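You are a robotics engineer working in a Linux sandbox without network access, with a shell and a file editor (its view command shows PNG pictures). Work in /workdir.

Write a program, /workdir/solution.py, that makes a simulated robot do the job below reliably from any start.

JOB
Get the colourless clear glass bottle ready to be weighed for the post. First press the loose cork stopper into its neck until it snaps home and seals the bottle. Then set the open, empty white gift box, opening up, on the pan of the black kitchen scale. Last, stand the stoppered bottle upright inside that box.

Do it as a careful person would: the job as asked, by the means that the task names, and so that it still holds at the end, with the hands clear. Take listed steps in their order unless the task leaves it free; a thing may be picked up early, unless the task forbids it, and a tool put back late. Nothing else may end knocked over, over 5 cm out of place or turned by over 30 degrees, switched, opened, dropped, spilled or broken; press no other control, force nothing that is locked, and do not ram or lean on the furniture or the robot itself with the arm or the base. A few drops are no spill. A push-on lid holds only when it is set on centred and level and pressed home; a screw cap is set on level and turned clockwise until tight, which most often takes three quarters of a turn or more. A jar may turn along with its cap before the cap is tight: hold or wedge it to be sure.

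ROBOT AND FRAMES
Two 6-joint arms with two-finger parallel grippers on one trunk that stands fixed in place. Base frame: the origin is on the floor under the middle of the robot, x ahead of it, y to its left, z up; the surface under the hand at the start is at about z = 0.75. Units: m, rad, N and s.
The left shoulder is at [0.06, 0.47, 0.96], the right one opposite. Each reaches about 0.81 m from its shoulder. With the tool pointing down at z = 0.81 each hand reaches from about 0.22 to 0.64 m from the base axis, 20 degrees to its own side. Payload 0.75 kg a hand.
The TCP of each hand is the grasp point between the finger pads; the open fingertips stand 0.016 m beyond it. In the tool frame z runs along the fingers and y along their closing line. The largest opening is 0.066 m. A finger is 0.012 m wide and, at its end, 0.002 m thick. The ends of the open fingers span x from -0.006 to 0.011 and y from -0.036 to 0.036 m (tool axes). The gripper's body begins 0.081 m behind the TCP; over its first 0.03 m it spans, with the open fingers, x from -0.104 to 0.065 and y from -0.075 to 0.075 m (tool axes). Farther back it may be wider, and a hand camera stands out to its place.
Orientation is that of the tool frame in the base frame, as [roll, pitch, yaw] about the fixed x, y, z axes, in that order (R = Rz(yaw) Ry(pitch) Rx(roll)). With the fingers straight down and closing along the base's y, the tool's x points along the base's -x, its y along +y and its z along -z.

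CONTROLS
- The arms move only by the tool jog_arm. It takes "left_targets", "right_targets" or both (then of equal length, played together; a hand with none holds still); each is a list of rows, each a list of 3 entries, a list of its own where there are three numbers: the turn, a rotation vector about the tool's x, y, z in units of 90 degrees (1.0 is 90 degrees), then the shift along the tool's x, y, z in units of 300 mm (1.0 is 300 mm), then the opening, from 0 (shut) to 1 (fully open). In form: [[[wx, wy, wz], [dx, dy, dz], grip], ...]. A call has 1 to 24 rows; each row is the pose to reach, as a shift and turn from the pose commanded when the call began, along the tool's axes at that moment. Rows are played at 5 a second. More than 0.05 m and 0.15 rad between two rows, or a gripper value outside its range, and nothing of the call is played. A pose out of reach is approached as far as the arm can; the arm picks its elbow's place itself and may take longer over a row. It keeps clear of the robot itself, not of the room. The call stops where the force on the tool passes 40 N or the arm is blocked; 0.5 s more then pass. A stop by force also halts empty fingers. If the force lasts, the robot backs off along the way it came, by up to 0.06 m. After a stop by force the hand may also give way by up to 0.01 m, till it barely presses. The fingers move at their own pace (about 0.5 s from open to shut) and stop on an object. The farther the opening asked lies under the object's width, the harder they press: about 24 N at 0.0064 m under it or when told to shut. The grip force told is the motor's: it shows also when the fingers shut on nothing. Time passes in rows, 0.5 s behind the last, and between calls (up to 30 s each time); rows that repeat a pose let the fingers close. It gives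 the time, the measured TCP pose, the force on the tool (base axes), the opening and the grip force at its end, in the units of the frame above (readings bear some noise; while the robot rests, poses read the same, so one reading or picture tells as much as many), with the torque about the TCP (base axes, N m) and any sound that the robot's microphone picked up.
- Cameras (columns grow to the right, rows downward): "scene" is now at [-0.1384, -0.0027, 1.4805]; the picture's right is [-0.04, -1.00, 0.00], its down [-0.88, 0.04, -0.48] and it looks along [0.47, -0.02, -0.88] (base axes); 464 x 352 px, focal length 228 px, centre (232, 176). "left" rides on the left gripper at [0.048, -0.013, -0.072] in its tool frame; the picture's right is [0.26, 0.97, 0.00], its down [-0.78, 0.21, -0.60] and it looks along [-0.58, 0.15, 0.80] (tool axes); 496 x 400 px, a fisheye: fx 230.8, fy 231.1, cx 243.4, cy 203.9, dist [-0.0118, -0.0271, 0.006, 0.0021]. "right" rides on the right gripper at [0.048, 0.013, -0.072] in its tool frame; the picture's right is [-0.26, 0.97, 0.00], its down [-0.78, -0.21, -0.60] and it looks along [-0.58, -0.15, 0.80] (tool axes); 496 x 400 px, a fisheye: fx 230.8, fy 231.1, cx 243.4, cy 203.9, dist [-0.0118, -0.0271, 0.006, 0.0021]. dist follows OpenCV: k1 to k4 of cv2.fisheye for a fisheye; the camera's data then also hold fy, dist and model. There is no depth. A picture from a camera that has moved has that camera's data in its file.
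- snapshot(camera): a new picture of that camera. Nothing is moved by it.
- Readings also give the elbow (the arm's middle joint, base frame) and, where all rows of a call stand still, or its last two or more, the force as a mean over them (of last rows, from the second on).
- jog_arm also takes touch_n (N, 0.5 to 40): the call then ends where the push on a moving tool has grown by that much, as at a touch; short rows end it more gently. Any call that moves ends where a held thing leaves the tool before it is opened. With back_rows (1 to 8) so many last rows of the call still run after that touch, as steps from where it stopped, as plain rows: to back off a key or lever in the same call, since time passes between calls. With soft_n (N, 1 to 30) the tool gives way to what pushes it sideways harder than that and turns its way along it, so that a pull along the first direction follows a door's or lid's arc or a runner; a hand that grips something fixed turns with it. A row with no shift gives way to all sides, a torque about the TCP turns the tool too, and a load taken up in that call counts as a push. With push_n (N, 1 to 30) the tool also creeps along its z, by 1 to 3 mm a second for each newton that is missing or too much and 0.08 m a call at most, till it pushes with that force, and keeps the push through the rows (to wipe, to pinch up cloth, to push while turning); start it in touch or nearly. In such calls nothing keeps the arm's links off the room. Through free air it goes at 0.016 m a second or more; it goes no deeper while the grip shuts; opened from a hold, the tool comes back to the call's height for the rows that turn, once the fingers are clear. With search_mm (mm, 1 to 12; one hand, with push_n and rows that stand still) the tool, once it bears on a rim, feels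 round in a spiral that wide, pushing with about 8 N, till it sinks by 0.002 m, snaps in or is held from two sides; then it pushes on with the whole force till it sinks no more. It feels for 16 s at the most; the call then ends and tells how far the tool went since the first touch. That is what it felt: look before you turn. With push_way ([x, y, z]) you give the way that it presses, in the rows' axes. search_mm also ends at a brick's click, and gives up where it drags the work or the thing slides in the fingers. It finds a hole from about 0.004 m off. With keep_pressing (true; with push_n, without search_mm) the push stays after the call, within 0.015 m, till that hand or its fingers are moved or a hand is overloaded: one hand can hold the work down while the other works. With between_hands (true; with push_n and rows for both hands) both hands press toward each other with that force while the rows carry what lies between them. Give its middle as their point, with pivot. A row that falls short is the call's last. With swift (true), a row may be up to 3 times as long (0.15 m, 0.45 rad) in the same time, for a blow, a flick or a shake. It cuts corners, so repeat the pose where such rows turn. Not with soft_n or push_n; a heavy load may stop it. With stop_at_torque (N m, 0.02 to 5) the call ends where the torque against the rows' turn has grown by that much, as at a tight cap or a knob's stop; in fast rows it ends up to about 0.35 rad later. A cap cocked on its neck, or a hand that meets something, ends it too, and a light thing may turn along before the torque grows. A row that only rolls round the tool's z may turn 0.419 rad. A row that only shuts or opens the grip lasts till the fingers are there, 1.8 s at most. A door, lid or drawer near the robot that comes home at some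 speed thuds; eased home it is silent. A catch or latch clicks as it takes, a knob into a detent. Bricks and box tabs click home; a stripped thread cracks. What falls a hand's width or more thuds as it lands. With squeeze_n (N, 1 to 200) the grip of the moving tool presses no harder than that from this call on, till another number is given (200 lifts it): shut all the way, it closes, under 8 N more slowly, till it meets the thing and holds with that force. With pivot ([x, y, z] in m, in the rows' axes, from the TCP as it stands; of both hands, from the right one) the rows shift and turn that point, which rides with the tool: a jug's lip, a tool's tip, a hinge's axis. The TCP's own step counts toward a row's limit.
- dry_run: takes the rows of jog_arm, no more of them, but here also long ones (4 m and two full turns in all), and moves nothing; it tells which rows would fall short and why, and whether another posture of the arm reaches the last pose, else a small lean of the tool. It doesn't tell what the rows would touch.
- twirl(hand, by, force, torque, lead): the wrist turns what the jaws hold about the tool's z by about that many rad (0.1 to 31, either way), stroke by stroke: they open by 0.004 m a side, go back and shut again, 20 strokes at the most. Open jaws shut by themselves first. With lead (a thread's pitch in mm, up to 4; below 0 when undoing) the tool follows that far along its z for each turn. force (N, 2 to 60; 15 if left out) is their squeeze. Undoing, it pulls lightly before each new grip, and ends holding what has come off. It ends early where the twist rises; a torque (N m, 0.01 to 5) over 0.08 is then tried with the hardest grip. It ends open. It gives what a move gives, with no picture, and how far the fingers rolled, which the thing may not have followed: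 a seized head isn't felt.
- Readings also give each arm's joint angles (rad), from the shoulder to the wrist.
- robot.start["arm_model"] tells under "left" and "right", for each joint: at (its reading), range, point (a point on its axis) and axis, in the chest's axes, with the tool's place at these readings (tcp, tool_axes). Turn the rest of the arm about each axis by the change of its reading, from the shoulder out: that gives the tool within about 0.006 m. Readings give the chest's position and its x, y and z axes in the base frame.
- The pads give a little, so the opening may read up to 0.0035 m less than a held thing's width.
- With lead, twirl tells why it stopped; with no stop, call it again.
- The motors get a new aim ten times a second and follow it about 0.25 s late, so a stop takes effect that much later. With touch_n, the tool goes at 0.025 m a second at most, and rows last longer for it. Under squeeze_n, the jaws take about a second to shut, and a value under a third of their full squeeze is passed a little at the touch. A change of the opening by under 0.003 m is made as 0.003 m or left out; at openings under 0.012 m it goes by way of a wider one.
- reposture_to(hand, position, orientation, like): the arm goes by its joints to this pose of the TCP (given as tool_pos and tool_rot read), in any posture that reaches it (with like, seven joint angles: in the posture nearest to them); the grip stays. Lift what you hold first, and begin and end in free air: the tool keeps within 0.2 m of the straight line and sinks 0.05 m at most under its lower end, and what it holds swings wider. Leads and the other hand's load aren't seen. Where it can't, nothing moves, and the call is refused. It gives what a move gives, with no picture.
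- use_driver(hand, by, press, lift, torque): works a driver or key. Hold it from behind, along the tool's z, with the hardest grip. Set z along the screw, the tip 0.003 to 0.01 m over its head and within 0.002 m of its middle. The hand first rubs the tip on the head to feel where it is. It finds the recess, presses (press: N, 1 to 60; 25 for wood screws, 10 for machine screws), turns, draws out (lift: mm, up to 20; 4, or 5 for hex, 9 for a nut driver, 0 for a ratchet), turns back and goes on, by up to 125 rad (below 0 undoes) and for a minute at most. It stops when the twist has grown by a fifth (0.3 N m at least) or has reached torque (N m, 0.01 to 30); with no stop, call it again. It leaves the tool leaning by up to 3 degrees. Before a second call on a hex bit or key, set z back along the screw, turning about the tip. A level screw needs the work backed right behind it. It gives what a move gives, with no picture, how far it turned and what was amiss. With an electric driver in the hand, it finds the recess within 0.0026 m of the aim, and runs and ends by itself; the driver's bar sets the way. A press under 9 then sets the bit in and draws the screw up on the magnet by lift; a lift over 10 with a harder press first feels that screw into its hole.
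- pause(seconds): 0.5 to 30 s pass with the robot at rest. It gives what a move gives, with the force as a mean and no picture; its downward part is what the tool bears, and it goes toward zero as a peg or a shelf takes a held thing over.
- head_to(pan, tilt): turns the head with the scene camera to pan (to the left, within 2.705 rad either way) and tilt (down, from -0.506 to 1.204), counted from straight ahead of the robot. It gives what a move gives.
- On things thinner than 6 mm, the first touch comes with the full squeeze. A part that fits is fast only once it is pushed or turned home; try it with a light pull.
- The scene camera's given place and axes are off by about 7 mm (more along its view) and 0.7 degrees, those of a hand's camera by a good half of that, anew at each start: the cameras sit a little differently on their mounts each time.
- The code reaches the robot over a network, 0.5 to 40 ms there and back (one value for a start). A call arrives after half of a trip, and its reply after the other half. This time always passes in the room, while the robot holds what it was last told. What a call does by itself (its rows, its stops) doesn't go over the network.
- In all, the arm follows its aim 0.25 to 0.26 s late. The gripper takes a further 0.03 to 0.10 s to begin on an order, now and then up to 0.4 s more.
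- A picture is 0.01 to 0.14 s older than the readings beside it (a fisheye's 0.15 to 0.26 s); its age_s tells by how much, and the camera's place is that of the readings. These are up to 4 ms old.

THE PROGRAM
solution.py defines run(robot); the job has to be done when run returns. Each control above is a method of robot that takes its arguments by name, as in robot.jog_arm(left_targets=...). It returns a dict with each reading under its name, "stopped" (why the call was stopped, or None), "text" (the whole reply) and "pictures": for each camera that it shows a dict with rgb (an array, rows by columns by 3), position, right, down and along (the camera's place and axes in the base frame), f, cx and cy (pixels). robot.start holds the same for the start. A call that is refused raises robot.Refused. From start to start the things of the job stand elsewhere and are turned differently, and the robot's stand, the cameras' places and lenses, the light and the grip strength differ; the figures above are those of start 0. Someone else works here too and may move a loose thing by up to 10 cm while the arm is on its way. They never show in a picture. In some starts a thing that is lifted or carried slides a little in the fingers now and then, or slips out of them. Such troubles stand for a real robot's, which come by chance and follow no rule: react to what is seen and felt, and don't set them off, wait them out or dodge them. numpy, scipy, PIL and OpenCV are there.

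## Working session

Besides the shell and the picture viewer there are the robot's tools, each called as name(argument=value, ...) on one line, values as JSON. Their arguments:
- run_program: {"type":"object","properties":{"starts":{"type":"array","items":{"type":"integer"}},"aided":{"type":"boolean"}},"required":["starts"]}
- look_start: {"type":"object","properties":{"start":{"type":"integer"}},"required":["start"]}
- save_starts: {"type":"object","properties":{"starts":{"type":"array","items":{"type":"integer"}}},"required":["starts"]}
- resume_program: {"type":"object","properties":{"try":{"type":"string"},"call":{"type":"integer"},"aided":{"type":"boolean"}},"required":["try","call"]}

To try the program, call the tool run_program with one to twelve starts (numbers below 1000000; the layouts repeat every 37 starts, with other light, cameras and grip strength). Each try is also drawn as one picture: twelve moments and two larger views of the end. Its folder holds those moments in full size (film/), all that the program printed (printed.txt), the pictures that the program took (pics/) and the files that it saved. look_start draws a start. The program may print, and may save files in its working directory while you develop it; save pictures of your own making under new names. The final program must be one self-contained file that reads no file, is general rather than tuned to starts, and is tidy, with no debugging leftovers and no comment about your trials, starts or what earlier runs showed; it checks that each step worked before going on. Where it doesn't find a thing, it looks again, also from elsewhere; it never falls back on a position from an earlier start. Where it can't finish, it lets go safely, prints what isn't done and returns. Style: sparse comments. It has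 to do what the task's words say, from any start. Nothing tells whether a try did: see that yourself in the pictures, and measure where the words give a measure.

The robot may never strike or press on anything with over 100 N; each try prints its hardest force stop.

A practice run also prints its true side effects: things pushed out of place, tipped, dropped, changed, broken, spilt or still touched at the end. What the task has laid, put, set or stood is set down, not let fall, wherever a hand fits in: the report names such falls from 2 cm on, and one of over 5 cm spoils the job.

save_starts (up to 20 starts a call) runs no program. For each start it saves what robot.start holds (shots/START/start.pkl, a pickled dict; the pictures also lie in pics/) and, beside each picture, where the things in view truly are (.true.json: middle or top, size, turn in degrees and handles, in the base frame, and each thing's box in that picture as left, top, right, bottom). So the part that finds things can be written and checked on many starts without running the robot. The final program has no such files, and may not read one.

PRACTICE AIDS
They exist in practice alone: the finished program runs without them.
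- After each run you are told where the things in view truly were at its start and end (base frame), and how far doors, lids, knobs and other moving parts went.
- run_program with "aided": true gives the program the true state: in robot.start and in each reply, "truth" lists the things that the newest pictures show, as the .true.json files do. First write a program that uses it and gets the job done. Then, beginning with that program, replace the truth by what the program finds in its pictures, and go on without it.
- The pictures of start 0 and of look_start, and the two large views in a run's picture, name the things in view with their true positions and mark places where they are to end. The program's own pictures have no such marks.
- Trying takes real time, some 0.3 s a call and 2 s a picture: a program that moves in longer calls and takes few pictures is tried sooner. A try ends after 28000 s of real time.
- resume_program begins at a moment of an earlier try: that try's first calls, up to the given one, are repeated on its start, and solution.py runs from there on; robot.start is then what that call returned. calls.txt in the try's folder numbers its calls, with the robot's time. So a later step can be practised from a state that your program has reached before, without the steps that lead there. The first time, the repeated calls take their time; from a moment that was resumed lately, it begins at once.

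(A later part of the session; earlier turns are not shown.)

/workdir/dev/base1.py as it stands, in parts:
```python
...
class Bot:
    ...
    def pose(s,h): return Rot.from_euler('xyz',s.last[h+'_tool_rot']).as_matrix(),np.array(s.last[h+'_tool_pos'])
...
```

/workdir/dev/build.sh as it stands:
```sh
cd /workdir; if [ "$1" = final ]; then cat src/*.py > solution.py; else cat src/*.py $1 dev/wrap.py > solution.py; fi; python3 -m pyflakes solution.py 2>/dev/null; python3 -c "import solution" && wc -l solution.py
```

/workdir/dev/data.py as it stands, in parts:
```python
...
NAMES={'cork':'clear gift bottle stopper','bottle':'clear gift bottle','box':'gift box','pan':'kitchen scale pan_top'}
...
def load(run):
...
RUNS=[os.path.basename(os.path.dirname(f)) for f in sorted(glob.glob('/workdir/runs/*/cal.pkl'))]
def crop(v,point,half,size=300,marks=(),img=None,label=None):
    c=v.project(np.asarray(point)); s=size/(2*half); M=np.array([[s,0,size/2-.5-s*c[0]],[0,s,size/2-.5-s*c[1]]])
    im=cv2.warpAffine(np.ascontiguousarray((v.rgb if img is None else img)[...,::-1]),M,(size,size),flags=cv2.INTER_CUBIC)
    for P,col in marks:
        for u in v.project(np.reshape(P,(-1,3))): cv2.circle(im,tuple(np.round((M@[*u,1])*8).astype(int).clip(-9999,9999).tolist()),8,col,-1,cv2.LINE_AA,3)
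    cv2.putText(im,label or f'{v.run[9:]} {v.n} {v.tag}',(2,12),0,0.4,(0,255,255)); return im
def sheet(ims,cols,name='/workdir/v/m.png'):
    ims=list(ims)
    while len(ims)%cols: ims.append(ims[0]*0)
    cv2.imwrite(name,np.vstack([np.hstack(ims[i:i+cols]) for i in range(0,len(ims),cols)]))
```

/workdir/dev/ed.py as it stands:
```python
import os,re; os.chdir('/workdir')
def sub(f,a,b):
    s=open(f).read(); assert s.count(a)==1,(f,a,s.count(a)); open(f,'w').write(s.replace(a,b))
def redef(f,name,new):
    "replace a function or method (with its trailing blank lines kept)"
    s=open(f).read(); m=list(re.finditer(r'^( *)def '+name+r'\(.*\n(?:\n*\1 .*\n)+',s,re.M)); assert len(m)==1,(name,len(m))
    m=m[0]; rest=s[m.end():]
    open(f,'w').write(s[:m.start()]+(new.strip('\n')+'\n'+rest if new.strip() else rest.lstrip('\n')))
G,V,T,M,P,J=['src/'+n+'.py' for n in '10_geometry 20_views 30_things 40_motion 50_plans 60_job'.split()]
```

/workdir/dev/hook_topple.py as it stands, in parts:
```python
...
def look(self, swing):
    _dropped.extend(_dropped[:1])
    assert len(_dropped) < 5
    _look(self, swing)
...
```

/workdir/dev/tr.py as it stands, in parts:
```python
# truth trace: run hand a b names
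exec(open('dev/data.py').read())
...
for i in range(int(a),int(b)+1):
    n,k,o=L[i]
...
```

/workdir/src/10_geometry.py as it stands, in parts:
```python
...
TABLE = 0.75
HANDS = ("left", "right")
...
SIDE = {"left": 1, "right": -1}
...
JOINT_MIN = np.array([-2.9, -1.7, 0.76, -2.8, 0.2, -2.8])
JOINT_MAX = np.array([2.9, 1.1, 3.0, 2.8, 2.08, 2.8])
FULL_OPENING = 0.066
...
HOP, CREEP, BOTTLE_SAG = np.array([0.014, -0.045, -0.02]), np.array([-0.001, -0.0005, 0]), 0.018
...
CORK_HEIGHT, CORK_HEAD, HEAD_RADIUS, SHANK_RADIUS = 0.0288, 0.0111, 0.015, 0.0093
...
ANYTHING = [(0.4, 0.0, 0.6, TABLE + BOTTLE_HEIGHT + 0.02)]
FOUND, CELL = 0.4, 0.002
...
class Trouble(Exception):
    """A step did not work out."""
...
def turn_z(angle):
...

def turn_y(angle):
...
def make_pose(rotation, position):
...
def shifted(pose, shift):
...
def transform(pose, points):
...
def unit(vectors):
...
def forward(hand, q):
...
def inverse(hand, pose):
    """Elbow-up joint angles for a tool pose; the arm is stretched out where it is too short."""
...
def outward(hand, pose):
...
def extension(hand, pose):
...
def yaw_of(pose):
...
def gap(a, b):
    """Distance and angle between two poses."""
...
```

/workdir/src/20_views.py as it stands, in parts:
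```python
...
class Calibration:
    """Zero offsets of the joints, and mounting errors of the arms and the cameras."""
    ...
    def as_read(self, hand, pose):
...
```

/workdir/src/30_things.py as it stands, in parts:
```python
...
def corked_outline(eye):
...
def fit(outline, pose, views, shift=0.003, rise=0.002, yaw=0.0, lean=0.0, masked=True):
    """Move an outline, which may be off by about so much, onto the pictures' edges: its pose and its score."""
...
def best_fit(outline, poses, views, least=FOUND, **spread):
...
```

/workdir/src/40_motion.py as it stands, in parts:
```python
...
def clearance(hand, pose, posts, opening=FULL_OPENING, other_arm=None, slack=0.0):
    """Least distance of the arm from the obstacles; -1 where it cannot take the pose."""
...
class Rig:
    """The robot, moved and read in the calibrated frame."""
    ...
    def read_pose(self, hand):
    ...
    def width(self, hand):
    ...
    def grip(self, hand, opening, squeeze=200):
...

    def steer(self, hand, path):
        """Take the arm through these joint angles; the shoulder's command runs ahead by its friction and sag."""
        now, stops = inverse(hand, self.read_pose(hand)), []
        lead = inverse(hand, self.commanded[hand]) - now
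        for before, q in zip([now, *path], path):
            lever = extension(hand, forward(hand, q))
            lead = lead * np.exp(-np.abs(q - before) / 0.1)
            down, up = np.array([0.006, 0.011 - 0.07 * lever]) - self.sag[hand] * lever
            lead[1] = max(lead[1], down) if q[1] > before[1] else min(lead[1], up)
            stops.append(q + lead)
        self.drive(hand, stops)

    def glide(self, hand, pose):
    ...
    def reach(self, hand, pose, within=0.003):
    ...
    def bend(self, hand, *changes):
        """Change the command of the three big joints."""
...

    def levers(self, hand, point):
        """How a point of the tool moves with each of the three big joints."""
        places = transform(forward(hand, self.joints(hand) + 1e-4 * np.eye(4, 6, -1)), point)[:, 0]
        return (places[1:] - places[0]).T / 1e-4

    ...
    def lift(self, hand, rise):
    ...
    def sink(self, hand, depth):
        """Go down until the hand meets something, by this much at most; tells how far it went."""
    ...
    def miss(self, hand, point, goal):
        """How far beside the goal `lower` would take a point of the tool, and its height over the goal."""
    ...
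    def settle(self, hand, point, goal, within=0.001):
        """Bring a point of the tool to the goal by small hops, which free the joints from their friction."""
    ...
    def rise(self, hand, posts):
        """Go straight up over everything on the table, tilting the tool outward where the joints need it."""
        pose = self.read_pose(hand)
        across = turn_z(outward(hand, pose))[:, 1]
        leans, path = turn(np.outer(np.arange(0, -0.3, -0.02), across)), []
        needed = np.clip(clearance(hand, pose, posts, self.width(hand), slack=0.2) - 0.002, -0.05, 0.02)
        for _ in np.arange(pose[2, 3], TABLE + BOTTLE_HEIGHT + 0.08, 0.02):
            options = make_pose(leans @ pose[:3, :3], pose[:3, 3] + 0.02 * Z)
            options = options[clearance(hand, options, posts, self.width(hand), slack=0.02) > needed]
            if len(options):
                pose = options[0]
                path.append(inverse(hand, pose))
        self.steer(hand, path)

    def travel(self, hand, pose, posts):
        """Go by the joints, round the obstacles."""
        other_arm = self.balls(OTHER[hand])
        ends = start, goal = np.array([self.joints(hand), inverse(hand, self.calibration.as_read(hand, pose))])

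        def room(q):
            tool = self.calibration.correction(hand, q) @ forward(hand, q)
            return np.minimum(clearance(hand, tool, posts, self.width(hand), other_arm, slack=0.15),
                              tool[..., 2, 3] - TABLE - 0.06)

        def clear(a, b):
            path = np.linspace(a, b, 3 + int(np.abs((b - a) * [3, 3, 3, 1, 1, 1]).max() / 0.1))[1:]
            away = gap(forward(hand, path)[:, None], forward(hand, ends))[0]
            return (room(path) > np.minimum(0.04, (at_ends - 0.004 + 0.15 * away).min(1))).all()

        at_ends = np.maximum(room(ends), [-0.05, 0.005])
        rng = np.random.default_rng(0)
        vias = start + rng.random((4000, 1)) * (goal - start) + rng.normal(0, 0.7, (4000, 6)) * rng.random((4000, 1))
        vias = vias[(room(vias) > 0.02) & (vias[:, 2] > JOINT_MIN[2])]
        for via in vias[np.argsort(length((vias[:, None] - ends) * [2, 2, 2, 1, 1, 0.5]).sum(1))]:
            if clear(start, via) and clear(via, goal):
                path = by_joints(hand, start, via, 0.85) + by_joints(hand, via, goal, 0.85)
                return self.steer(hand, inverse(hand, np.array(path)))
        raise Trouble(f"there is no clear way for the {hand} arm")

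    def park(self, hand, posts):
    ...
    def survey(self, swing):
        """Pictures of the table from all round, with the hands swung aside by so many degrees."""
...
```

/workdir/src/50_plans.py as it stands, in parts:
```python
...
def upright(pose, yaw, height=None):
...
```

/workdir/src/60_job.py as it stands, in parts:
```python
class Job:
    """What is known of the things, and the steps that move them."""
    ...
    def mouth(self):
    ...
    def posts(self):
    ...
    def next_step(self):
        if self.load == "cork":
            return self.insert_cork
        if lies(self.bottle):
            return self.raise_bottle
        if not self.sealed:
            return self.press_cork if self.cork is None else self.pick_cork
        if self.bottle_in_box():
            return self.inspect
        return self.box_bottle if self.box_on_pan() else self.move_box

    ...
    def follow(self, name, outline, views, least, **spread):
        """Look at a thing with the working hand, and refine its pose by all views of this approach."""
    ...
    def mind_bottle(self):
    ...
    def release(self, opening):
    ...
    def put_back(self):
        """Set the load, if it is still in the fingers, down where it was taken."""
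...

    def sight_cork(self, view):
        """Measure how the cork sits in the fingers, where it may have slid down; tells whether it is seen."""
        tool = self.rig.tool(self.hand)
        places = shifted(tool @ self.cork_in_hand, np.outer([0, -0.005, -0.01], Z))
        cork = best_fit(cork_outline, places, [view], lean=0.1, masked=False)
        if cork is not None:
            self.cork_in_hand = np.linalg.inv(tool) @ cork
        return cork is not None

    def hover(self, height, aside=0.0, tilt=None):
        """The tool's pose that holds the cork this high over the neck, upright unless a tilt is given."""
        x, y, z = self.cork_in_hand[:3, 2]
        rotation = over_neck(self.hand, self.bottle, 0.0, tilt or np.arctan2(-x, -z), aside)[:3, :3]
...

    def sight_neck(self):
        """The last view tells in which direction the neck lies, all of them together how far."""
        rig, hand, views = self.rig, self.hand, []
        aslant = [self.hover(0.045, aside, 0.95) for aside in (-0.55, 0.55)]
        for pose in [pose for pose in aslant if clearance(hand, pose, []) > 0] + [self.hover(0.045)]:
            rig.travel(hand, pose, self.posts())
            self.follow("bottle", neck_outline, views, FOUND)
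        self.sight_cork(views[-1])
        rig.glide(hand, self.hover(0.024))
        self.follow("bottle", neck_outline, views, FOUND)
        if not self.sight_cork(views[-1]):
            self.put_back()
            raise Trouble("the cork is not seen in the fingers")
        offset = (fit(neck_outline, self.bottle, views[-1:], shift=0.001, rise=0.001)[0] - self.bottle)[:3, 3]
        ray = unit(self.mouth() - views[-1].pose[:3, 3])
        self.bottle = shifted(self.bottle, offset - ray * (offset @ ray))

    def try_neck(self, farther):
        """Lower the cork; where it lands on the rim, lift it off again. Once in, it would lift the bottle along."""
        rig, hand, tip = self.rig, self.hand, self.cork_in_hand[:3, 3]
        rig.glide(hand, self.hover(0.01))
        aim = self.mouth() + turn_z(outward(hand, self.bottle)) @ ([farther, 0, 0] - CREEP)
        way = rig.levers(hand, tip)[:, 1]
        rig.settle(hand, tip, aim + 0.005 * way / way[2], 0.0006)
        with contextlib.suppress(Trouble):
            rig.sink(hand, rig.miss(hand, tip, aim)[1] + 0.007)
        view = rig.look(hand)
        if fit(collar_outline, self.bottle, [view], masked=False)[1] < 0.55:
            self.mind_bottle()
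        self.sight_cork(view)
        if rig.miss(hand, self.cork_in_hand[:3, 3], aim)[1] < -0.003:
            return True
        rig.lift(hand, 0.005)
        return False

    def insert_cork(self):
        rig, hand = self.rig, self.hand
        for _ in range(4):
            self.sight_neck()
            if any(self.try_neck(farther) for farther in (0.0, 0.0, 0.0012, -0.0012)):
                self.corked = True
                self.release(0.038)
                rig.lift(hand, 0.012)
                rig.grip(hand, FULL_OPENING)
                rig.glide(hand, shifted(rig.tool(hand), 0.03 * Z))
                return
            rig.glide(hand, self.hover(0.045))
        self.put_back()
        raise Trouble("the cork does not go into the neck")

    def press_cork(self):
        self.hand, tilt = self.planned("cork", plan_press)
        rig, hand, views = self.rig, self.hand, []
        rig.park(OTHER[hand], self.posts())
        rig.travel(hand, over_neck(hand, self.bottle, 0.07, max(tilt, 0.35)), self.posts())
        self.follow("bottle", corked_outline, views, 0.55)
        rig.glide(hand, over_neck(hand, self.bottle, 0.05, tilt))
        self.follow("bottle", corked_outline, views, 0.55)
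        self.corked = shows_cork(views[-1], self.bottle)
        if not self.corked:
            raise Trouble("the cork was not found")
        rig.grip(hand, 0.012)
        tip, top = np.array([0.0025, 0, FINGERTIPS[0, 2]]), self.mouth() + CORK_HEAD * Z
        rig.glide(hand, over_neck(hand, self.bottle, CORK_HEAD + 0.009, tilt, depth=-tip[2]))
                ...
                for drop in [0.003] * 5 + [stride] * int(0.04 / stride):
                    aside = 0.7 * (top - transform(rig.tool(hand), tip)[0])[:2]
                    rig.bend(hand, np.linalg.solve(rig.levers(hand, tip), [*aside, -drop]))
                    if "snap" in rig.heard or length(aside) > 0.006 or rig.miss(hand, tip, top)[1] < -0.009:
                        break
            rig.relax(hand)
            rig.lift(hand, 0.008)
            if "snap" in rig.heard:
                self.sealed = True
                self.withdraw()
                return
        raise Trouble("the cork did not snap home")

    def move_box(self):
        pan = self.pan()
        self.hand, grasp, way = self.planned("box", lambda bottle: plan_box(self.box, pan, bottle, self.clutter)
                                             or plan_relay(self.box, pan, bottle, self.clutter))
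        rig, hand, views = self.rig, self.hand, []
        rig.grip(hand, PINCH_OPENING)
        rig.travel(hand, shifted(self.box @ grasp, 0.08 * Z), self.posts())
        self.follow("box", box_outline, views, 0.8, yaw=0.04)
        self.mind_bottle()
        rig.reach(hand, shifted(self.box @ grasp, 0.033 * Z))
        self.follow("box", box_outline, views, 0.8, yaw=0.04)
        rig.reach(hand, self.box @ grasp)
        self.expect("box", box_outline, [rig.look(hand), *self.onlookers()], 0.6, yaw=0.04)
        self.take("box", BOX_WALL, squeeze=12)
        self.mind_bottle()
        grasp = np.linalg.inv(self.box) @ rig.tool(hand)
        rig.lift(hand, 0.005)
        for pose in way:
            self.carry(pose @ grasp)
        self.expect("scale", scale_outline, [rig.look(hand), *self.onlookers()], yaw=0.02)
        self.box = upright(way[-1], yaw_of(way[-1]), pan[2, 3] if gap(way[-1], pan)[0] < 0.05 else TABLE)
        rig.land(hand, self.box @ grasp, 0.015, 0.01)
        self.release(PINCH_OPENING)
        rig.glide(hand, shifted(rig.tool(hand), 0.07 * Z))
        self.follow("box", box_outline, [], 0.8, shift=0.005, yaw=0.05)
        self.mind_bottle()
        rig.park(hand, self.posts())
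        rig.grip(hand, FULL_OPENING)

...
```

View /workdir/v/m.png

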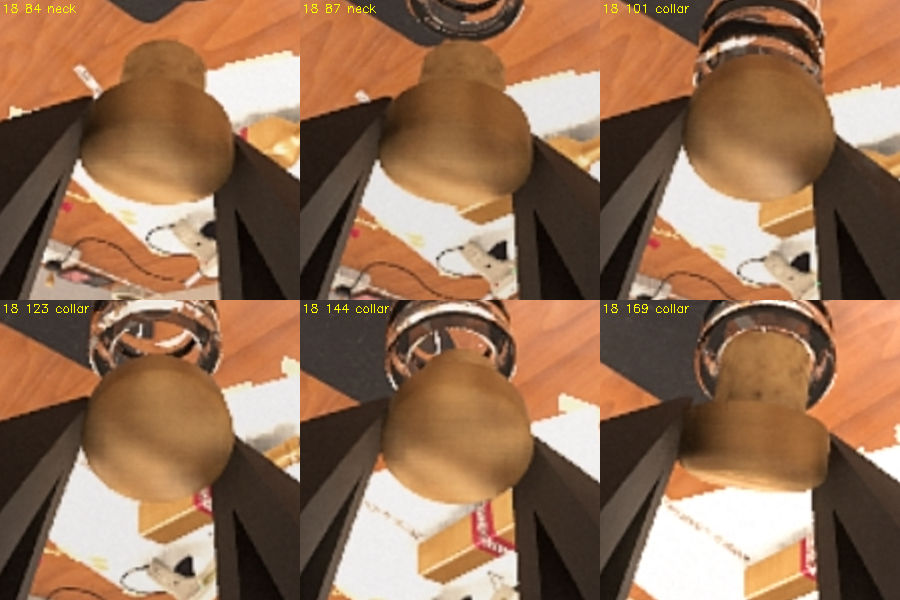

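```bash
cd /workdir; grep -h -E "corked (expect)|TROUBLE|found bottle|== (move_bottle|press)" runs/017_start{23,27,24}/dev.txt | cut -c1-140; sed -n '/== press_cork/,/== withdraw/p' runs/017_start32/dev.txt | cut -c1-110 | tail -22; python3 - <<'E'
import pickle,glob
for s in range(40):
    o=pickle.load(open(f'shots/{s}/start.pkl','rb'))
    if o['right_joint angles'][3]<.6: print(s,o['right_joint angles'][3],end='; ')
print([j['range'] for j in o['arm_model']['right']['joints']] if 'joints' in o['arm_model']['right'] else o['arm_model']['right'].keys())
E
```

```text
[51] found bottle [0.2719, 0.1453, 0.7506] 0 [0.269, 0.146, 0.888]
[107] == press_cork 150
[111] corked expect l s=1.00 [0.272, 0.1467, 0.7599] d [-0.3, 0.3, 9.4] 0 [0.269, 0.146, 0.888] 0
[114] corked expect l s=1.11 [0.272, 0.1467, 0.7605] d [0.3, -0.4, -0.2] 0 [0.269, 0.146, 0.888] 0
[130] TROUBLE stopped in row 1 (left hand): the force on the tool passed its limit at 40 N (the readings are from after the stop)
[181] == move_bottle 223
[185] corked expect l s=0.28 [0.2722, 0.1458, 0.7612] d [0.1, -1.0, 0.9] 0 [0.269, 0.146, 0.888] 0
[185] TROUBLE the bottle is not where it was
[235] found bottle [0.272, 0.1455, 0.7504] 0 [0.269, 0.146, 0.888]
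[235] == move_bottle 0
[239] corked expect l s=0.81 [0.2758, 0.1435, 0.7525] d [3.8, -2.0, 2.2] 0 [0.269, 0.146, 0.888] 0
[244] corked expect l s=0.85 [0.2727, 0.1459, 0.7519] d [-4.8, 3.6, -1.2] 0 [0.269, 0.146, 0.888] 0
[286] corked expect l s=0.87 [0.4245, -0.0889, 0.7745] d [3.3, -1.6, 2.4] 0 [0.418, -0.088, 0.91] 0
[51] found bottle [0.232, 0.0896, 0.7503] 0 [0.233, 0.087, 0.888]
[104] == press_cork 148
[108] corked expect l s=0.96 [0.234, 0.0864, 0.7582] d [1.4, -2.1, 8.6] 0 [0.233, 0.087, 0.888] 0
[111] corked expect l s=1.27 [0.2328, 0.0876, 0.7599] d [-0.0, -0.1, -0.4] 0 [0.233, 0.087, 0.888] 0
[180] == move_bottle 219
[183] corked expect r s=0.36 [0.2355, 0.0904, 0.7591] d [2.7, 2.7, -1.1] 0 [0.233, 0.087, 0.888] 0
[183] TROUBLE the bottle is not where it was
[233] found bottle [0.2322, 0.0895, 0.7503] 0 [0.233, 0.087, 0.888]
[233] == move_bottle 0
[236] corked expect r s=0.95 [0.2346, 0.0885, 0.7505] d [2.5, -0.9, 0.1] 0 [0.233, 0.087, 0.888] 0
[242] corked expect r s=0.75 [0.235, 0.0886, 0.7503] d [0.2, 0.0, -0.2] 0 [0.233, 0.087, 0.888] 0
[289] corked expect r s=0.84 [0.3168, -0.0745, 0.7722] d [0.7, 1.4, 0.1] 0 [0.315, -0.075, 0.91] 0
[51] found bottle [0.3454, 0.0725, 0.7502] 0 [0.348, 0.072, 0.888]
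[109] == press_cork 153
[112] corked expect l s=1.04 [0.3456, 0.0728, 0.7571] d [-0.0, -0.1, 8.3] 0 [0.348, 0.072, 0.888] 0
[115] corked expect l s=1.24 [0.3453, 0.0733, 0.7582] d [-0.1, 0.2, 0.5] 0 [0.348, 0.072, 0.888] 0
[130] TROUBLE stopped in row 1 (left hand): the force on the tool passed its limit at 40 N (the readings are from after the stop)
[250] == move_bottle 281
[253] corked expect r s=0.55 [0.3472, 0.0765, 0.7589] d [1.8, 3.3, 1.0] 0 [0.348, 0.072, 0.888] 0
[258] corked expect r s=0.42 [0.3512, 0.0836, 0.7597] d [3.7, 6.5, 1.0] 0 [0.348, 0.072, 0.888] 0
[300] corked expect r s=0.78 [0.3615, -0.0898, 0.7728] d [-4.6, -9.0, 1.1] 0 [0.364, -0.091, 0.91] 0
[105] plan press left 15
[108] corked expect l s=0.98 [0.3024, 0.0105, 0.7574] d [-0.5, 0.5, 9.9] 0 [0.299, 0.009, 0.888] 0
[108] corked follow l s=1.12 [0.3019, 0.011, 0.7583] d [-0.5, 0.5, 1.0] 0 [0.299, 0.009, 0.888] 0
[111] corked expect l s=1.13 [0.3017, 0.011, 0.7583] d [-0.2, -0.1, -0.0] 0 [0.299, 0.009, 0.888] 0
[111] corked follow ll s=1.11 [0.3018, 0.011, 0.7583] d [0.1, 0.0, 0.0] 0 [0.299, 0.009, 0.888] 0
[112] grip l [0.3036, 0.0097, 1.0878] ld [-1, -2, -4] F [0, 0, 2] 0.0116 
[117] settle l [0.3012, 0.0122, 1.0687] ld [-1, -1, -9] F [2, -2, 6] 0.0116 
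[118] bend l [0.3011, 0.012, 1.0658] ld [-1, -1, -9] F [1, -4, 5] 0.0116 
[119] bend l [0.3012, 0.012, 1.0644] ld [-1, -1, -10] F [4, -6, 10] 0.0119 
[120] bend l [0.3011, 0.0123, 1.0636] ld [-1, -1, -12] F [-1, 3, 6] 0.0119 
[121] bend l [0.3009, 0.0126, 1.0633] ld [-1, -1, -15] F [3, -4, 12] 0.0119 
[122] bend l [0.3012, 0.0123, 1.0626] ld [-1, -1, -17] F [-3, 8, 5] 0.0119 
[123] bend l [0.3012, 0.0123, 1.0622] ld [-1, -1, -22] F [-6, 13, 5] 0.0119 
[124] bend l [0.3013, 0.0125, 1.0616] ld [-1, -1, -26] F [5, -9, 22] 0.0119 
[125] bend l [0.3015, 0.0123, 1.0608] ld [-2, 0, -30] F [0, 0, 19] 0.0119 
[126] bend l [0.3016, 0.0122, 1.0595] ld [-2, 0, -34] F [6, -9, 26] 0.0119 
[127] bend l [0.3014, 0.0125, 1.0588] ld [-2, 0, -38] F [-1, 5, 20] 0.0119 
[128] bend l [0.3014, 0.0127, 1.0575] ld [-3, 0, -42] F [3, -4, 29] 0.0119 
[129] bend l [0.3012, 0.0126, 1.0565] ld [-3, 0, -46] F [2, -6, 33] 0.0119 
[130] >> ['heard: snap'] None
[130] bend l [0.3016, 0.0128, 1.0554] ld [-3, 0, -50] F [4, -3, 36] 0.0119 
[133] == withdraw 174
0 0.585; 3 0.37; 11 0.417; 14 0.564; 15 0.482; 20 0.37; 31 0.574; 35 0.414; 37 0.298; dict_keys(['at', 'range', 'point', 'axis', 'slides', 'tcp', 'tool_axes'])
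```

```bash
cd /workdir && cat > dev/t2.py <<'E'
exec(open('dev/data.py').read())
ims=[]
for s in (23,27,24):
    r=f'017_start{s}'; V={v.n:v for v in load(r)}
    for l in open(f'runs/{r}/dev.txt'):
        m=re.match(r'\[(\d+)\] corked expect \w s=([\d.]+) (\[.*?\]) d (\[.*?\])',l)
        if m and float(m[2])<.6:
            v=V[int(m[1])]; p=np.array(eval(m[3]))-np.array(eval(m[4]))/1e3; B=make_pose(np.eye(3),p)
            ims.append(crop(v,p+.277*Z,60,300,[(transform(B,corked_outline(v.pose[:3,3]-p)[0]),(0,255,0))],label=f'{s} {m[1]} {m[2]}'))
sheet(ims,4)
E
python3 dev/t2.py; python3 dev/tr.py 017_start26 right 203 213 box | cut -c1-100;  python3 dev/tr.py 017_start26 right 282 291 box | cut -c1-100
```

```text
203 1 [536.6  47.7 805. ] 0.0025 ([502, 89, 777], 1)
204 1 [536.9  48.1 805.8] 0.0025 ([502, 89, 777], 1)
205 1 [536.9  48.2 806.6] 0.0025 ([502, 89, 778], 1)
206 1 [536.7  48.1 806.8] 0.0025 ([502, 89, 778], 1)
207 1 [537.6  49.2 812.3] 0.0025 ([503, 91, 784], 1)
208 3 [532.   48.3 831.7] 0.0025 ([497, 89, 803], 1)
209 2 [534.   51.  841.8] 0.0025 ([499, 92, 814], 1)
210 7 [516.  -25.2 842.6] 0.0 ([488, 37, 788], 11)
211 1 [516.2 -24.7 843. ] 0.0 ([488, 37, 788], 11)
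212 3 [516.5 -25.1 842.7] 0.026 ([484, 39, 788], 10)
213 14 [ 512.5  -28.7 1124.5] 0.026 ([484, 39, 788], 10)
283 1 [523.4   6.2 819.6] 0.0025 ([486, 38, 789], 11)
284 1 [523.9   6.1 822.7] 0.0025 ([488, 38, 791], 12)
285 1 [523.7   6.1 827.2] 0.0025 ([488, 39, 795], 12)
286 5 [526.1   5.1 846.4] 0.0022 ([492, 36, 792], 14)
287 2 [526.6 -15.6 845.3] 0.0022 ([492, 17, 793], 14)
288 20 [519.2 -25.5 851.5] 0.0 ([487, 13, 793], 15)
289 1 [519.3 -25.5 851.5] 0.0 ([487, 13, 793], 15)
290 3 [519.  -24.6 851.9] 0.026 ([487, 13, 793], 15)
291 13 [ 517.   -27.9 1113.4] 0.026 ([487, 13, 793], 15)
```

View /workdir/v/m.png

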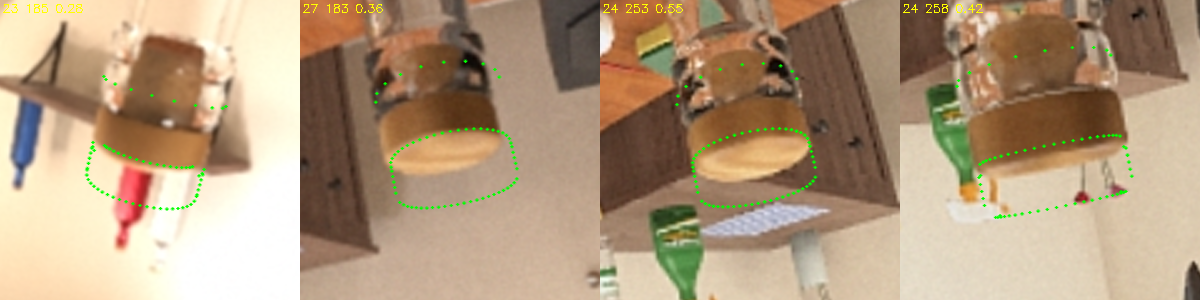

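```bash
cd /workdir; awk -F'[][]' '($2>=194 && $2<=211)||($2>=274&&$2<=288)' runs/017_start26/dev.txt | grep -v -E "bottle expect|follow" | cut -c1-130; python3 dev/tr.py 017_start26 right 186 203 box | cut -c1-100;  python3 dev/tr.py 017_start26 right 268 283 box | cut -c1-100; python3 -c "
import pickle;print(pickle.load(open('shots/0/start.pkl','rb'))['arm_model']['right']['range'])"
```

```text
[196] box expect rsl s=0.81 [0.5035, 0.0872, 0.7511] d [0.5, -0.1, -0.9] 0 [0.5, 0.09, 0.776] 0
[197] grip r [0.5365, 0.0483, 0.8045] ld [0, 7, 26] F [17, 18, -1] 0.0025 
[209] reach r [0.5341, 0.051, 0.8418] ld [3, 6, 41] F [-4, -3, -9] 0.0025 
[210] >> ['stopped in row 7 (right hand): the held thing left the tool; the commanded pose is now the measured one'] stopped in ro
[210] TROUBLE stopped in row 7 (right hand): the held thing left the tool
[210] == withdraw 260
[210] == put_back 260
[274] reach r [0.5235, 0.0064, 0.8201] ld [-5, -3, -13] F [3, 4, 4] 0.026 
[278] box expect rsl s=0.78 [0.4876, 0.032, 0.7629] d [2.2, 3.4, -3.2] 1 [0.484, 0.039, 0.788] 10
[279] grip r [0.5232, 0.0059, 0.8183] ld [-5, -3, -11] F [0, 0, 4] 0.0025 
[286] reach r [0.5261, 0.0051, 0.8464] ld [2, 0, 17] F [19, 21, -5] 0.0022 
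[287] reach r [0.5266, -0.0156, 0.8453] ld [3, -1, 17] F [18, 18, -5] 0.0022 
[288] >> ['stopped in row 4 (right hand): the held thing left the tool; the commanded pose is now the measured one'] stopped in ro
[288] TROUBLE stopped in row 4 (right hand): the held thing left the tool
[288] == withdraw 370
[288] == put_back 370
186 1 [531.6  46.2 828.2] 0.026 ([500, 90, 776], 0)
187 1 [532.   46.1 829.9] 0.026 ([500, 90, 776], 0)
190 4 [531.4  43.3 792.9] 0.026 ([500, 90, 776], 0)
191 1 [533.4  43.6 794.7] 0.026 ([500, 90, 776], 0)
192 1 [535.2  45.5 798.8] 0.026 ([500, 90, 776], 0)
197 3 [536.5  48.2 804.5] 0.0025 ([502, 89, 776], 0)
201 1 [536.6  48.2 804.7] 0.0025 ([502, 89, 777], 0)
202 1 [537.  48. 805.] 0.0025 ([502, 89, 777], 1)
203 1 [536.6  47.7 805. ] 0.0025 ([502, 89, 777], 1)
269 4 [523.7  10.8 860. ] 0.026 ([484, 39, 788], 10)
270 1 [521.2   8.  854.6] 0.026 ([484, 39, 788], 10)
273 3 [523.1   7.4 823.4] 0.026 ([484, 39, 788], 10)
274 1 [523.5   6.3 820.1] 0.026 ([484, 39, 788], 10)
279 3 [523.2   5.9 818.3] 0.0025 ([486, 38, 788], 11)
283 1 [523.4   6.2 819.6] 0.0025 ([486, 38, 789], 11)
[[-3.05433, 3.05433], [-1.81514, 1.22173], [0.0, 0.0], [0.03491, 3.10669], [-3.05433, 3.05433], [-1.8326, 2.19911], [-3.05433, 3.05433]]
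```

```bash
cd /workdir && cat > dev/dr.py <<'E'
# drift between last reach and the closing grip
import re,glob,sys,numpy as np
for f in sorted(glob.glob(f'runs/{sys.argv[1]}*/dev.txt')):
    last=None; out=[]
    for l in open(f):
        m=re.match(r'\[(\d+)\] (reach|grip) (\w) (\[.*?\]) ld (\[.*?\]) F \[.*?\] ([\d.]+)',l)
        if '== ' in l: step=l.split()[2]; last=None; done=False
        if not m or step not in('move_box','move_bottle') or done: continue
        if m[2]=='reach': last=m
        elif last:
            out.append('%s%s %s ld%d'%(step[5:8],m[3],np.round((np.array(eval(m[4]))-eval(last[4]))*1e3).astype(int).tolist(),eval(last[5])[2])); done=True
    if out: print(f[5:-8],' | '.join(out))
E
python3 dev/dr.py '01[2-7]'
```

```text
012_start0 boxr [0, -1, -2] ld-6 | botl [1, -1, 1] ld-2
012_start10 boxl [0, -1, 0] ld-2 | boxr [1, 1, 2] ld32 | botr [-1, 0, 1] ld31
012_start15 boxl [-1, -1, -1] ld-4 | botr [0, 2, 1] ld-3
012_start25 boxl [0, 0, 1] ld19 | botl [0, -1, 0] ld-3
012_start29 boxl [0, 0, -1] ld-5 | boxr [1, 1, 3] ld32 | botl [0, -2, 1] ld-1
012_start36 boxr [0, 0, -2] ld-5 | botr [1, -1, -1] ld-7
012_start4 boxl [-2, 1, -3] ld-6 | boxr [-1, 0, -2] ld-1 | botr [0, 0, 1] ld27
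012_start6 boxr [-1, 1, 2] ld31 | botl [1, -1, 0] ld-3
013_start25 boxl [1, 0, 3] ld19 | botl [1, -1, 0] ld3
013_start5 boxl [1, 0, 3] ld23 | botr [0, 1, 1] ld-2
014_start14 boxr [3, 2, 6] ld29 | botr [-1, 1, 0] ld1
014_start22 boxr [2, 0, 2] ld27 | botl [0, -1, 1] ld0
014_start6 boxr [1, 0, 2] ld30 | botl [0, 0, 0] ld-3
015_start34 boxl [0, 1, -3] ld-7 | botl [1, -1, 0] ld0
015_start9 botl [1, -1, 1] ld-1
016_start13 boxr [2, 1, 3] ld29 | botr [1, 1, 1] ld-3
016_start16 boxr [0, -1, -2] ld-7 | botr [-1, 2, 1] ld-1
016_start7 boxr [1, 0, -2] ld-8 | botl [1, -1, 0] ld-4
017_start23 boxl [0, 1, -3] ld-8 | botl [1, -1, 0] ld-3
017_start24 boxl [0, 1, -2] ld-8 | boxr [0, 1, 4] ld29 | botr [0, 1, 0] ld-3
017_start26 boxl [0, 1, -2] ld-5 | boxr [1, 3, 6] ld32 | boxr [0, -1, -2] ld-13 | boxr [0, -1, -3] ld-12 | botr [0, 1, 1] ld-4
017_start27 boxr [1, 1, 2] ld31 | botr [-1, -1, 0] ld26
017_start28 boxr [-1, 0, -2] ld-13 | botr [0, 1, 0] ld-5
017_start30 boxr [1, 3, 0] ld-3 | botr [-1, 1, 0] ld-3
017_start31 boxr [0, 1, 0] ld-2 | botr [0, 1, 0] ld-3
017_start32 boxr [2, 1, 4] ld23 | botr [1, 1, 1] ld-1
017_start33 boxr [0, -1, -2] ld-5 | botr [0, 1, 0] ld-2
```

```bash
cd /workdir && cat > /tmp/e.py <<'E'
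exec(open('dev/ed.py').read())
sub(M,'''            lever = extension(hand, forward(hand, q))
            lead = lead * np.exp(-np.abs(q - before) / 0.1)
            down, up = np.array([0.006, 0.011 - 0.07 * lever]) - self.sag[hand] * lever
''','''            lead = lead * np.exp(-np.abs(q - before) / 0.1)
            down, up = self.shoulder_leads(hand, q)
''')
sub(M,'''    def steer(self, hand, path):
        """Take the arm through these joint angles; the shoulder's command runs ahead by its friction and sag."""
''','''    def shoulder_leads(self, hand, q):
        """How far the shoulder's command has to run ahead, for its friction and sag, to go down and to go up."""
        lever = extension(hand, forward(hand, q))
        return np.array([0.006, 0.011 - 0.07 * lever]) - self.sag[hand] * lever

    def steer(self, hand, path):
        """Take the arm through these joint angles."""
''')
sub(M,'''    def levers(self, hand, point):''','''    def steady(self, hand):
        """Take the shoulder's command back into the middle of its play, so that the arm does not creep on."""
        now, commanded = inverse(hand, np.array([self.read_pose(hand), self.commanded[hand]]))
        self.bend(hand, [0, now[1] + self.shoulder_leads(hand, now).mean() - commanded[1], 0])

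    def levers(self, hand, point):''')
sub(M,'np.arange(0, -0.3, -0.02)','np.arange(0, -0.6, -0.02)')
sub(M,'''self.width(hand), other_arm, slack=0.15),''','''self.width(hand), other_arm, slack),''')
sub(M,'''inverse(hand, self.calibration.as_read(hand, pose))])

''','''inverse(hand, self.calibration.as_read(hand, pose))])
        slack = 0.15 + np.abs(start - np.clip(start, JOINT_MIN, JOINT_MAX))

''')
sub(M,'''        vias = vias[(room(vias) > 0.02) & (vias[:, 2] > JOINT_MIN[2])]
''','''        vias = np.clip(vias, JOINT_MIN, JOINT_MAX)
        vias = vias[room(vias) > 0.02]
''')
sub(J,'''        rig.reach(hand, self.box @ grasp)
''','''        rig.reach(hand, self.box @ grasp)
        rig.steady(hand)
''')
sub(J,'''                self.sealed = True
''','''                self.sealed, self.bottle = True, upright(self.bottle, yaw_of(self.bottle), TABLE)
''')
s=open(J).read(); assert s.count('self.follow("bottle", corked_outline, views, 0.55)')==2
open(J,'w').write(s.replace('self.follow("bottle", corked_outline, views, 0.55)','self.follow("bottle", corked_outline, views, 0.55, rise=0.004)'))
redef(J,'sight_cork','''
    def sight_cork(self, view):
        """Measure how the cork sits in the fingers, where it may have slid or swivelled; tells whether it is seen."""
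        tool, head = self.rig.tool(self.hand), (CORK_HEIGHT - CORK_HEAD / 2) * Z
        swivels = turn_y(np.array([0, -0.25, 0.25, -0.5, 0.5]))
        places = [shifted(tool @ self.cork_in_hand @ swivel, -slide * Z)
                  for swivel in make_pose(swivels, head - swivels @ head) for slide in (0, 0.005, 0.01)]
        cork = best_fit(cork_outline, places, [view], lean=0.1, masked=False)
        if cork is not None:
            self.cork_in_hand = np.linalg.inv(tool) @ cork
        return cork is not None
''')
E
python3 /tmp/e.py; cat > dev/th.py <<'E'
# re-run sight_cork on logged views
exec(open('dev/data.py').read()); exec(open('src/60_job.py').read())
class R: 
    def tool(s,h): return s.P
for r in RUNS:
    if not re.match(sys.argv[1],r): continue
    V={v.n:v for v in load(r)}; j=Job.__new__(Job); j.rig=R(); out=[]; j.cork_in_hand=None
    for l in open(f'runs/{r}/dev.txt'):
        if '== pick_cork' in l: j.cork_in_hand=None
        m=re.match(r'\[(\d+)\] held (\[.*?\]) (\[.*?\])',l)
        if not m: continue
        v=V[int(m[1])]; a=-np.sin(np.radians(eval(m[3]))); z=np.r_[a,-np.sqrt(1-a@a)]; x=unit(np.cross([0,1,0],z)); old=make_pose(np.c_[x,np.cross(z,x),z],np.array(eval(m[2]))/1e3)
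        if j.cork_in_hand is None: j.cork_in_hand=old
        j.hand=v.camera; j.rig.P=v.hand; ok=j.sight_cork(v)
        t=lambda c:np.degrees(np.arccos((v.hand@c)[2,2]))
        d=gap(old,j.cork_in_hand)[0]*1e3
        out.append('%.1f'%d+('' if d<1 and ok else '(n%d old%.0f new%.0f true%d)'%(v.n,t(old),t(j.cork_in_hand),v.T[NAMES['cork']]['tilt'])))
    print(r,*out,flush=True)
E
time python3 dev/th.py '01[3-7]'
```

```text
013_start14 0.7 0.8 0.6 1.0(n247 old1 new4 true1) 0.1 0.2
013_start25 0.8 0.4 0.6 0.6
013_start5 0.1 0.2 0.1
013_start6
014_start14 0.4 0.2 0.8 17.3(n190 old30 new27 true2)
014_start22 0.2 0.2 0.1
014_start6 0.1 0.1 0.1
014_start9
015_start34 0.0 0.1 0.0
015_start9
016_start13 0.1 0.2 0.0
016_start16 0.1 0.1 0.1
016_start7 0.1 0.1 0.1
017_start18 0.1 0.1 8.9(n101 old5 new25 true24) 4.5(n123 old16 new23 true22) 4.3(n144 old10 new18 true10) 12.7(n169 old9 new23 true32)
017_start23 0.1 0.1 0.1
017_start24 0.1 0.1 0.2
017_start26 0.2 0.1 0.1
017_start27 0.2 0.0 0.1
017_start28 0.2 0.1 0.2
017_start30 0.1 0.1 0.1
017_start31 0.4 0.0 12.4(n108 old1 new32 true3)
017_start32 0.1 0.1 0.2
017_start33 0.2 0.1 0.1
real	0m55.632s
user	1m34.760s
sys	0m1.721s
```

```bash
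cd /workdir && cat > /tmp/e.py <<'E'
exec(open('dev/ed.py').read())
redef(J,'sight_cork','''
    def sight_cork(self, view, swivels=(0, -0.25, 0.25, -0.5, 0.5)):
        """Measure how the cork sits in the fingers, where it may have slid or swivelled; tells whether it is seen."""
        tool, head, turns = self.rig.tool(self.hand), (CORK_HEIGHT - CORK_HEAD / 2) * Z, turn_y(np.array(swivels))
        places = [shifted(tool @ self.cork_in_hand @ swivel, slide * Z)
                  for swivel in make_pose(turns, head - turns @ head) for slide in (0, -0.005, -0.01)]
        cork = best_fit(cork_outline, places, [view], lean=0.1, masked=False)
        if cork is not None:
            self.cork_in_hand = np.linalg.inv(tool) @ cork
        return cork is not None
''')
redef(J,'sight_neck','''
    def sight_neck(self):
        """The last view tells in which direction the neck lies, all of them together how far."""
        rig, hand, views = self.rig, self.hand, []
        aslant = [self.hover(0.045, aside, 0.95) for aside in (-0.55, 0.55)]
        for pose in [pose for pose in aslant if clearance(hand, pose, []) > 0]:
            rig.travel(hand, pose, self.posts())
            self.follow("bottle", neck_outline, views, FOUND)
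        for height, move in ((0.045, functools.partial(rig.travel, posts=self.posts())), (0.024, rig.glide)):
            if clearance(hand, self.hover(height), [], slack=0.06) < 0:
                self.put_back()
                raise Trouble("the cork has turned in the fingers")
            move(hand, self.hover(height))
            self.follow("bottle", neck_outline, views, FOUND)
            seen = self.sight_cork(views[-1])
        if not seen:
            self.put_back()
            raise Trouble("the cork is not seen in the fingers")
        offset = (fit(neck_outline, self.bottle, views[-1:], shift=0.001, rise=0.001)[0] - self.bottle)[:3, 3]
        ray = unit(self.mouth() - views[-1].pose[:3, 3])
        self.bottle = shifted(self.bottle, offset - ray * (offset @ ray))
''')
redef(J,'try_neck','''
    def try_neck(self, farther):
        """Lower the cork; tells whether it went in rather than landing on the rim."""
        rig, hand, tip = self.rig, self.hand, self.cork_in_hand[:3, 3]
        rig.glide(hand, self.hover(0.01))
        aim = self.mouth() + turn_z(outward(hand, self.bottle)) @ ([farther, 0, 0] - CREEP)
        way = rig.levers(hand, tip)[:, 1]
        rig.settle(hand, tip, aim + 0.005 * way / way[2], 0.0006)
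        with contextlib.suppress(Trouble):
            rig.sink(hand, rig.miss(hand, tip, aim)[1] + 0.007)
        rig.steady(hand)
        view = rig.look(hand)
        if fit(collar_outline, self.bottle, [view], masked=False)[1] < 0.55:
            self.mind_bottle()
        if rig.miss(hand, tip, aim)[1] > -0.003:
            self.sight_cork(view, swivels=[0])
        return rig.miss(hand, self.cork_in_hand[:3, 3], aim)[1] < -0.003
''')
redef(J,'insert_cork','''
    def insert_cork(self):
        """A cork that has gone in is always let go, as it would lift the bottle along."""
        rig, hand = self.rig, self.hand
        for farther in (0.0, 0.0, 0.0012, -0.0012) * 2:
            self.sight_neck()
            self.corked = self.try_neck(farther)
            if self.corked:
                self.release(0.038)
            rig.lift(hand, 0.012)
            if self.corked:
                rig.grip(hand, FULL_OPENING)
            rig.glide(hand, shifted(rig.tool(hand), 0.03 * Z))
            if self.corked:
                return
        self.put_back()
        raise Trouble("the cork does not go into the neck")
''')
redef(J,'insert_cork','''
    def insert_cork(self):
        """A cork that has gone in is always let go, as it would lift the bottle along."""
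        rig, hand = self.rig, self.hand
        for farther in (0.0, 0.0, 0.0012, -0.0012) * 2:
            self.sight_neck()
            if self.try_neck(farther):
                break
            rig.lift(hand, 0.03)
        else:
            self.put_back()
            raise Trouble("the cork does not go into the neck")
        self.corked = True
        self.release(0.038)
        rig.lift(hand, 0.012)
        rig.grip(hand, FULL_OPENING)
        rig.glide(hand, shifted(rig.tool(hand), 0.03 * Z))
''')
E
python3 /tmp/e.py; sh dev/build.sh; cat > dev/tt.py <<'E'
# travel from all start postures
exec(open('dev/data.py').read())
rig=Rig.__new__(Rig); rig.calibration=Calibration()
def steer(h,path):
    P=forward(h,path); res.append((round(float(P[:,2,3].min()),3),len(path)))
    q=path[-1]*np.where([1,0,0,1,0,1],-SIDE[h],1); rig.reading[h+'_joint angles']=np.insert(q,2,0); rig.reading[h+'_tool_pos']=P[-1,:3,3]; rig.reading[h+'_tool_rot']=Rotation.from_matrix(P[-1,:3,:3]).as_euler('xyz')
rig.steer=steer
for s in range(40):
    rig.reading=pickle.load(open(f'shots/{s}/start.pkl','rb')); res=[]
    try:
        for h in HANDS: rig.park(h,ANYTHING)
        if s<3: rig.look=lambda c:0; rig.survey((0,15,25)[s])
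    except Trouble as e: print(s,e)
    print(s,min(r[0] for r in res),sum(r[1] for r in res),end='; ')
E
python3 dev/tt.py; sed -n 172,177p runs/017_start18/calls.txt | cut -c1-100
```

```text
1441 solution.py
0 1.127 214; 1 1.127 216; 2 1.126 222; 3 1.129 28; 4 1.127 27; 5 1.131 28; 6 1.128 27; 7 1.128 28; 8 1.128 28; 9 1.128 28; 10 1.13 27; 11 1.128 28; 12 1.129 28; 13 1.128 28; 14 1.127 28; 15 1.127 28; 16 1.13 28; 17 1.129 28; 18 1.129 28; 19 1.127 27; 20 1.129 28; 21 1.128 28; 22 1.127 26; 23 1.131 27; 24 1.131 28; 25 1.126 26; 26 1.127 27; 27 1.127 27; 28 1.13 28; 29 1.127 27; 30 1.127 28; 31 1.128 28; 32 1.129 28; 33 1.131 28; 34 1.127 26; 35 1.127 28; 36 1.13 28; 37 1.129 28; 38 1.129 27; 39 1.13 28; 172 227.7 s jog_arm
173 229.0 s jog_arm
174 230.1 s jog_arm
175 234.8 s jog_arm
176 235.8 s jog_arm
177 242.0 s jog_arm
```

resume_program(try="017_start18", call=174, aided=true)

```text
start 18: the program ran to its end; ended at 1469 s after 764 calls; force stops 3, the hardest at 40 N; side effects: clear bottle/cap tipped; picture: runs/018_start18/film.png
truly, at the start (base frame, m): clear gift bottle middle [0.325, -0.037, 0.888], turned 86.0 degrees; gift box middle [0.474, 0.081, 0.776], turned 106.0 degrees; kitchen scale pan top [0.368, -0.18, 0.768], turned -90.0 degrees; gift box top [0.474, 0.081, 0.754], turned 106.0 degrees; clear gift bottle stopper middle [0.32, 0.12, 0.764], turned -90.0 degrees; kitchen scale tare button middle [0.264, -0.235, 0.769], slid to -0.0 (shut 0.0, open 0.002); kitchen scale middle [0.35, -0.18, 0.759], turned -90.0 degrees
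truly, at the end (base frame, m): clear gift bottle middle [0.325, -0.037, 0.889], turned 86.0 degrees; gift box middle [0.474, 0.081, 0.776], turned 106.0 degrees; kitchen scale pan top [0.368, -0.18, 0.768], turned -90.0 degrees; gift box top [0.474, 0.081, 0.754], turned 106.0 degrees; kitchen scale tare button middle [0.264, -0.235, 0.769], slid to -0.0 (shut 0.0, open 0.002); kitchen scale middle [0.35, -0.18, 0.759], turned -90.0 degrees; silver rhinestone strip middle [0.552, -0.42, 0.751], its own corners [[0.446, -0.383, 0.751], [0.442, -0.398, 0.751], [0.661, -0.449, 0.751], [0.665, -0.434, 0.751]], 100% lying open; sponge middle [0.6, 0.3, 0.766]
truly, parts that move: kitchen scale tare button slides from 0 (shut) to 2 (open) mm: -0 at the start, -0 to -0 on the way, -0 at the end; dial turns from 0 (shut) to 355 (open) degrees: 0 at the start, 0 to 0 on the way, 0 at the end
Looking again: the bottle is not where it was.
Looking again: something is under the right hand.
Looking again: the cork did not snap home.
Looking again: the cork was not found.
Looking again: the cork is not where it was.
Looking again: the cork is not where it was.
Looking again: the cork is not where it was.
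Looking again: the cork is not seen in the fingers.
Looking again: neither hand could get at the cork.
Looking again: neither hand could get at the cork.
Looking again: neither hand could get at the cork.
Looking again: neither hand could get at the cork.
Not done: the cork is not pressed home; the box is not on the pan; the bottle was not seen standing in the box.
```

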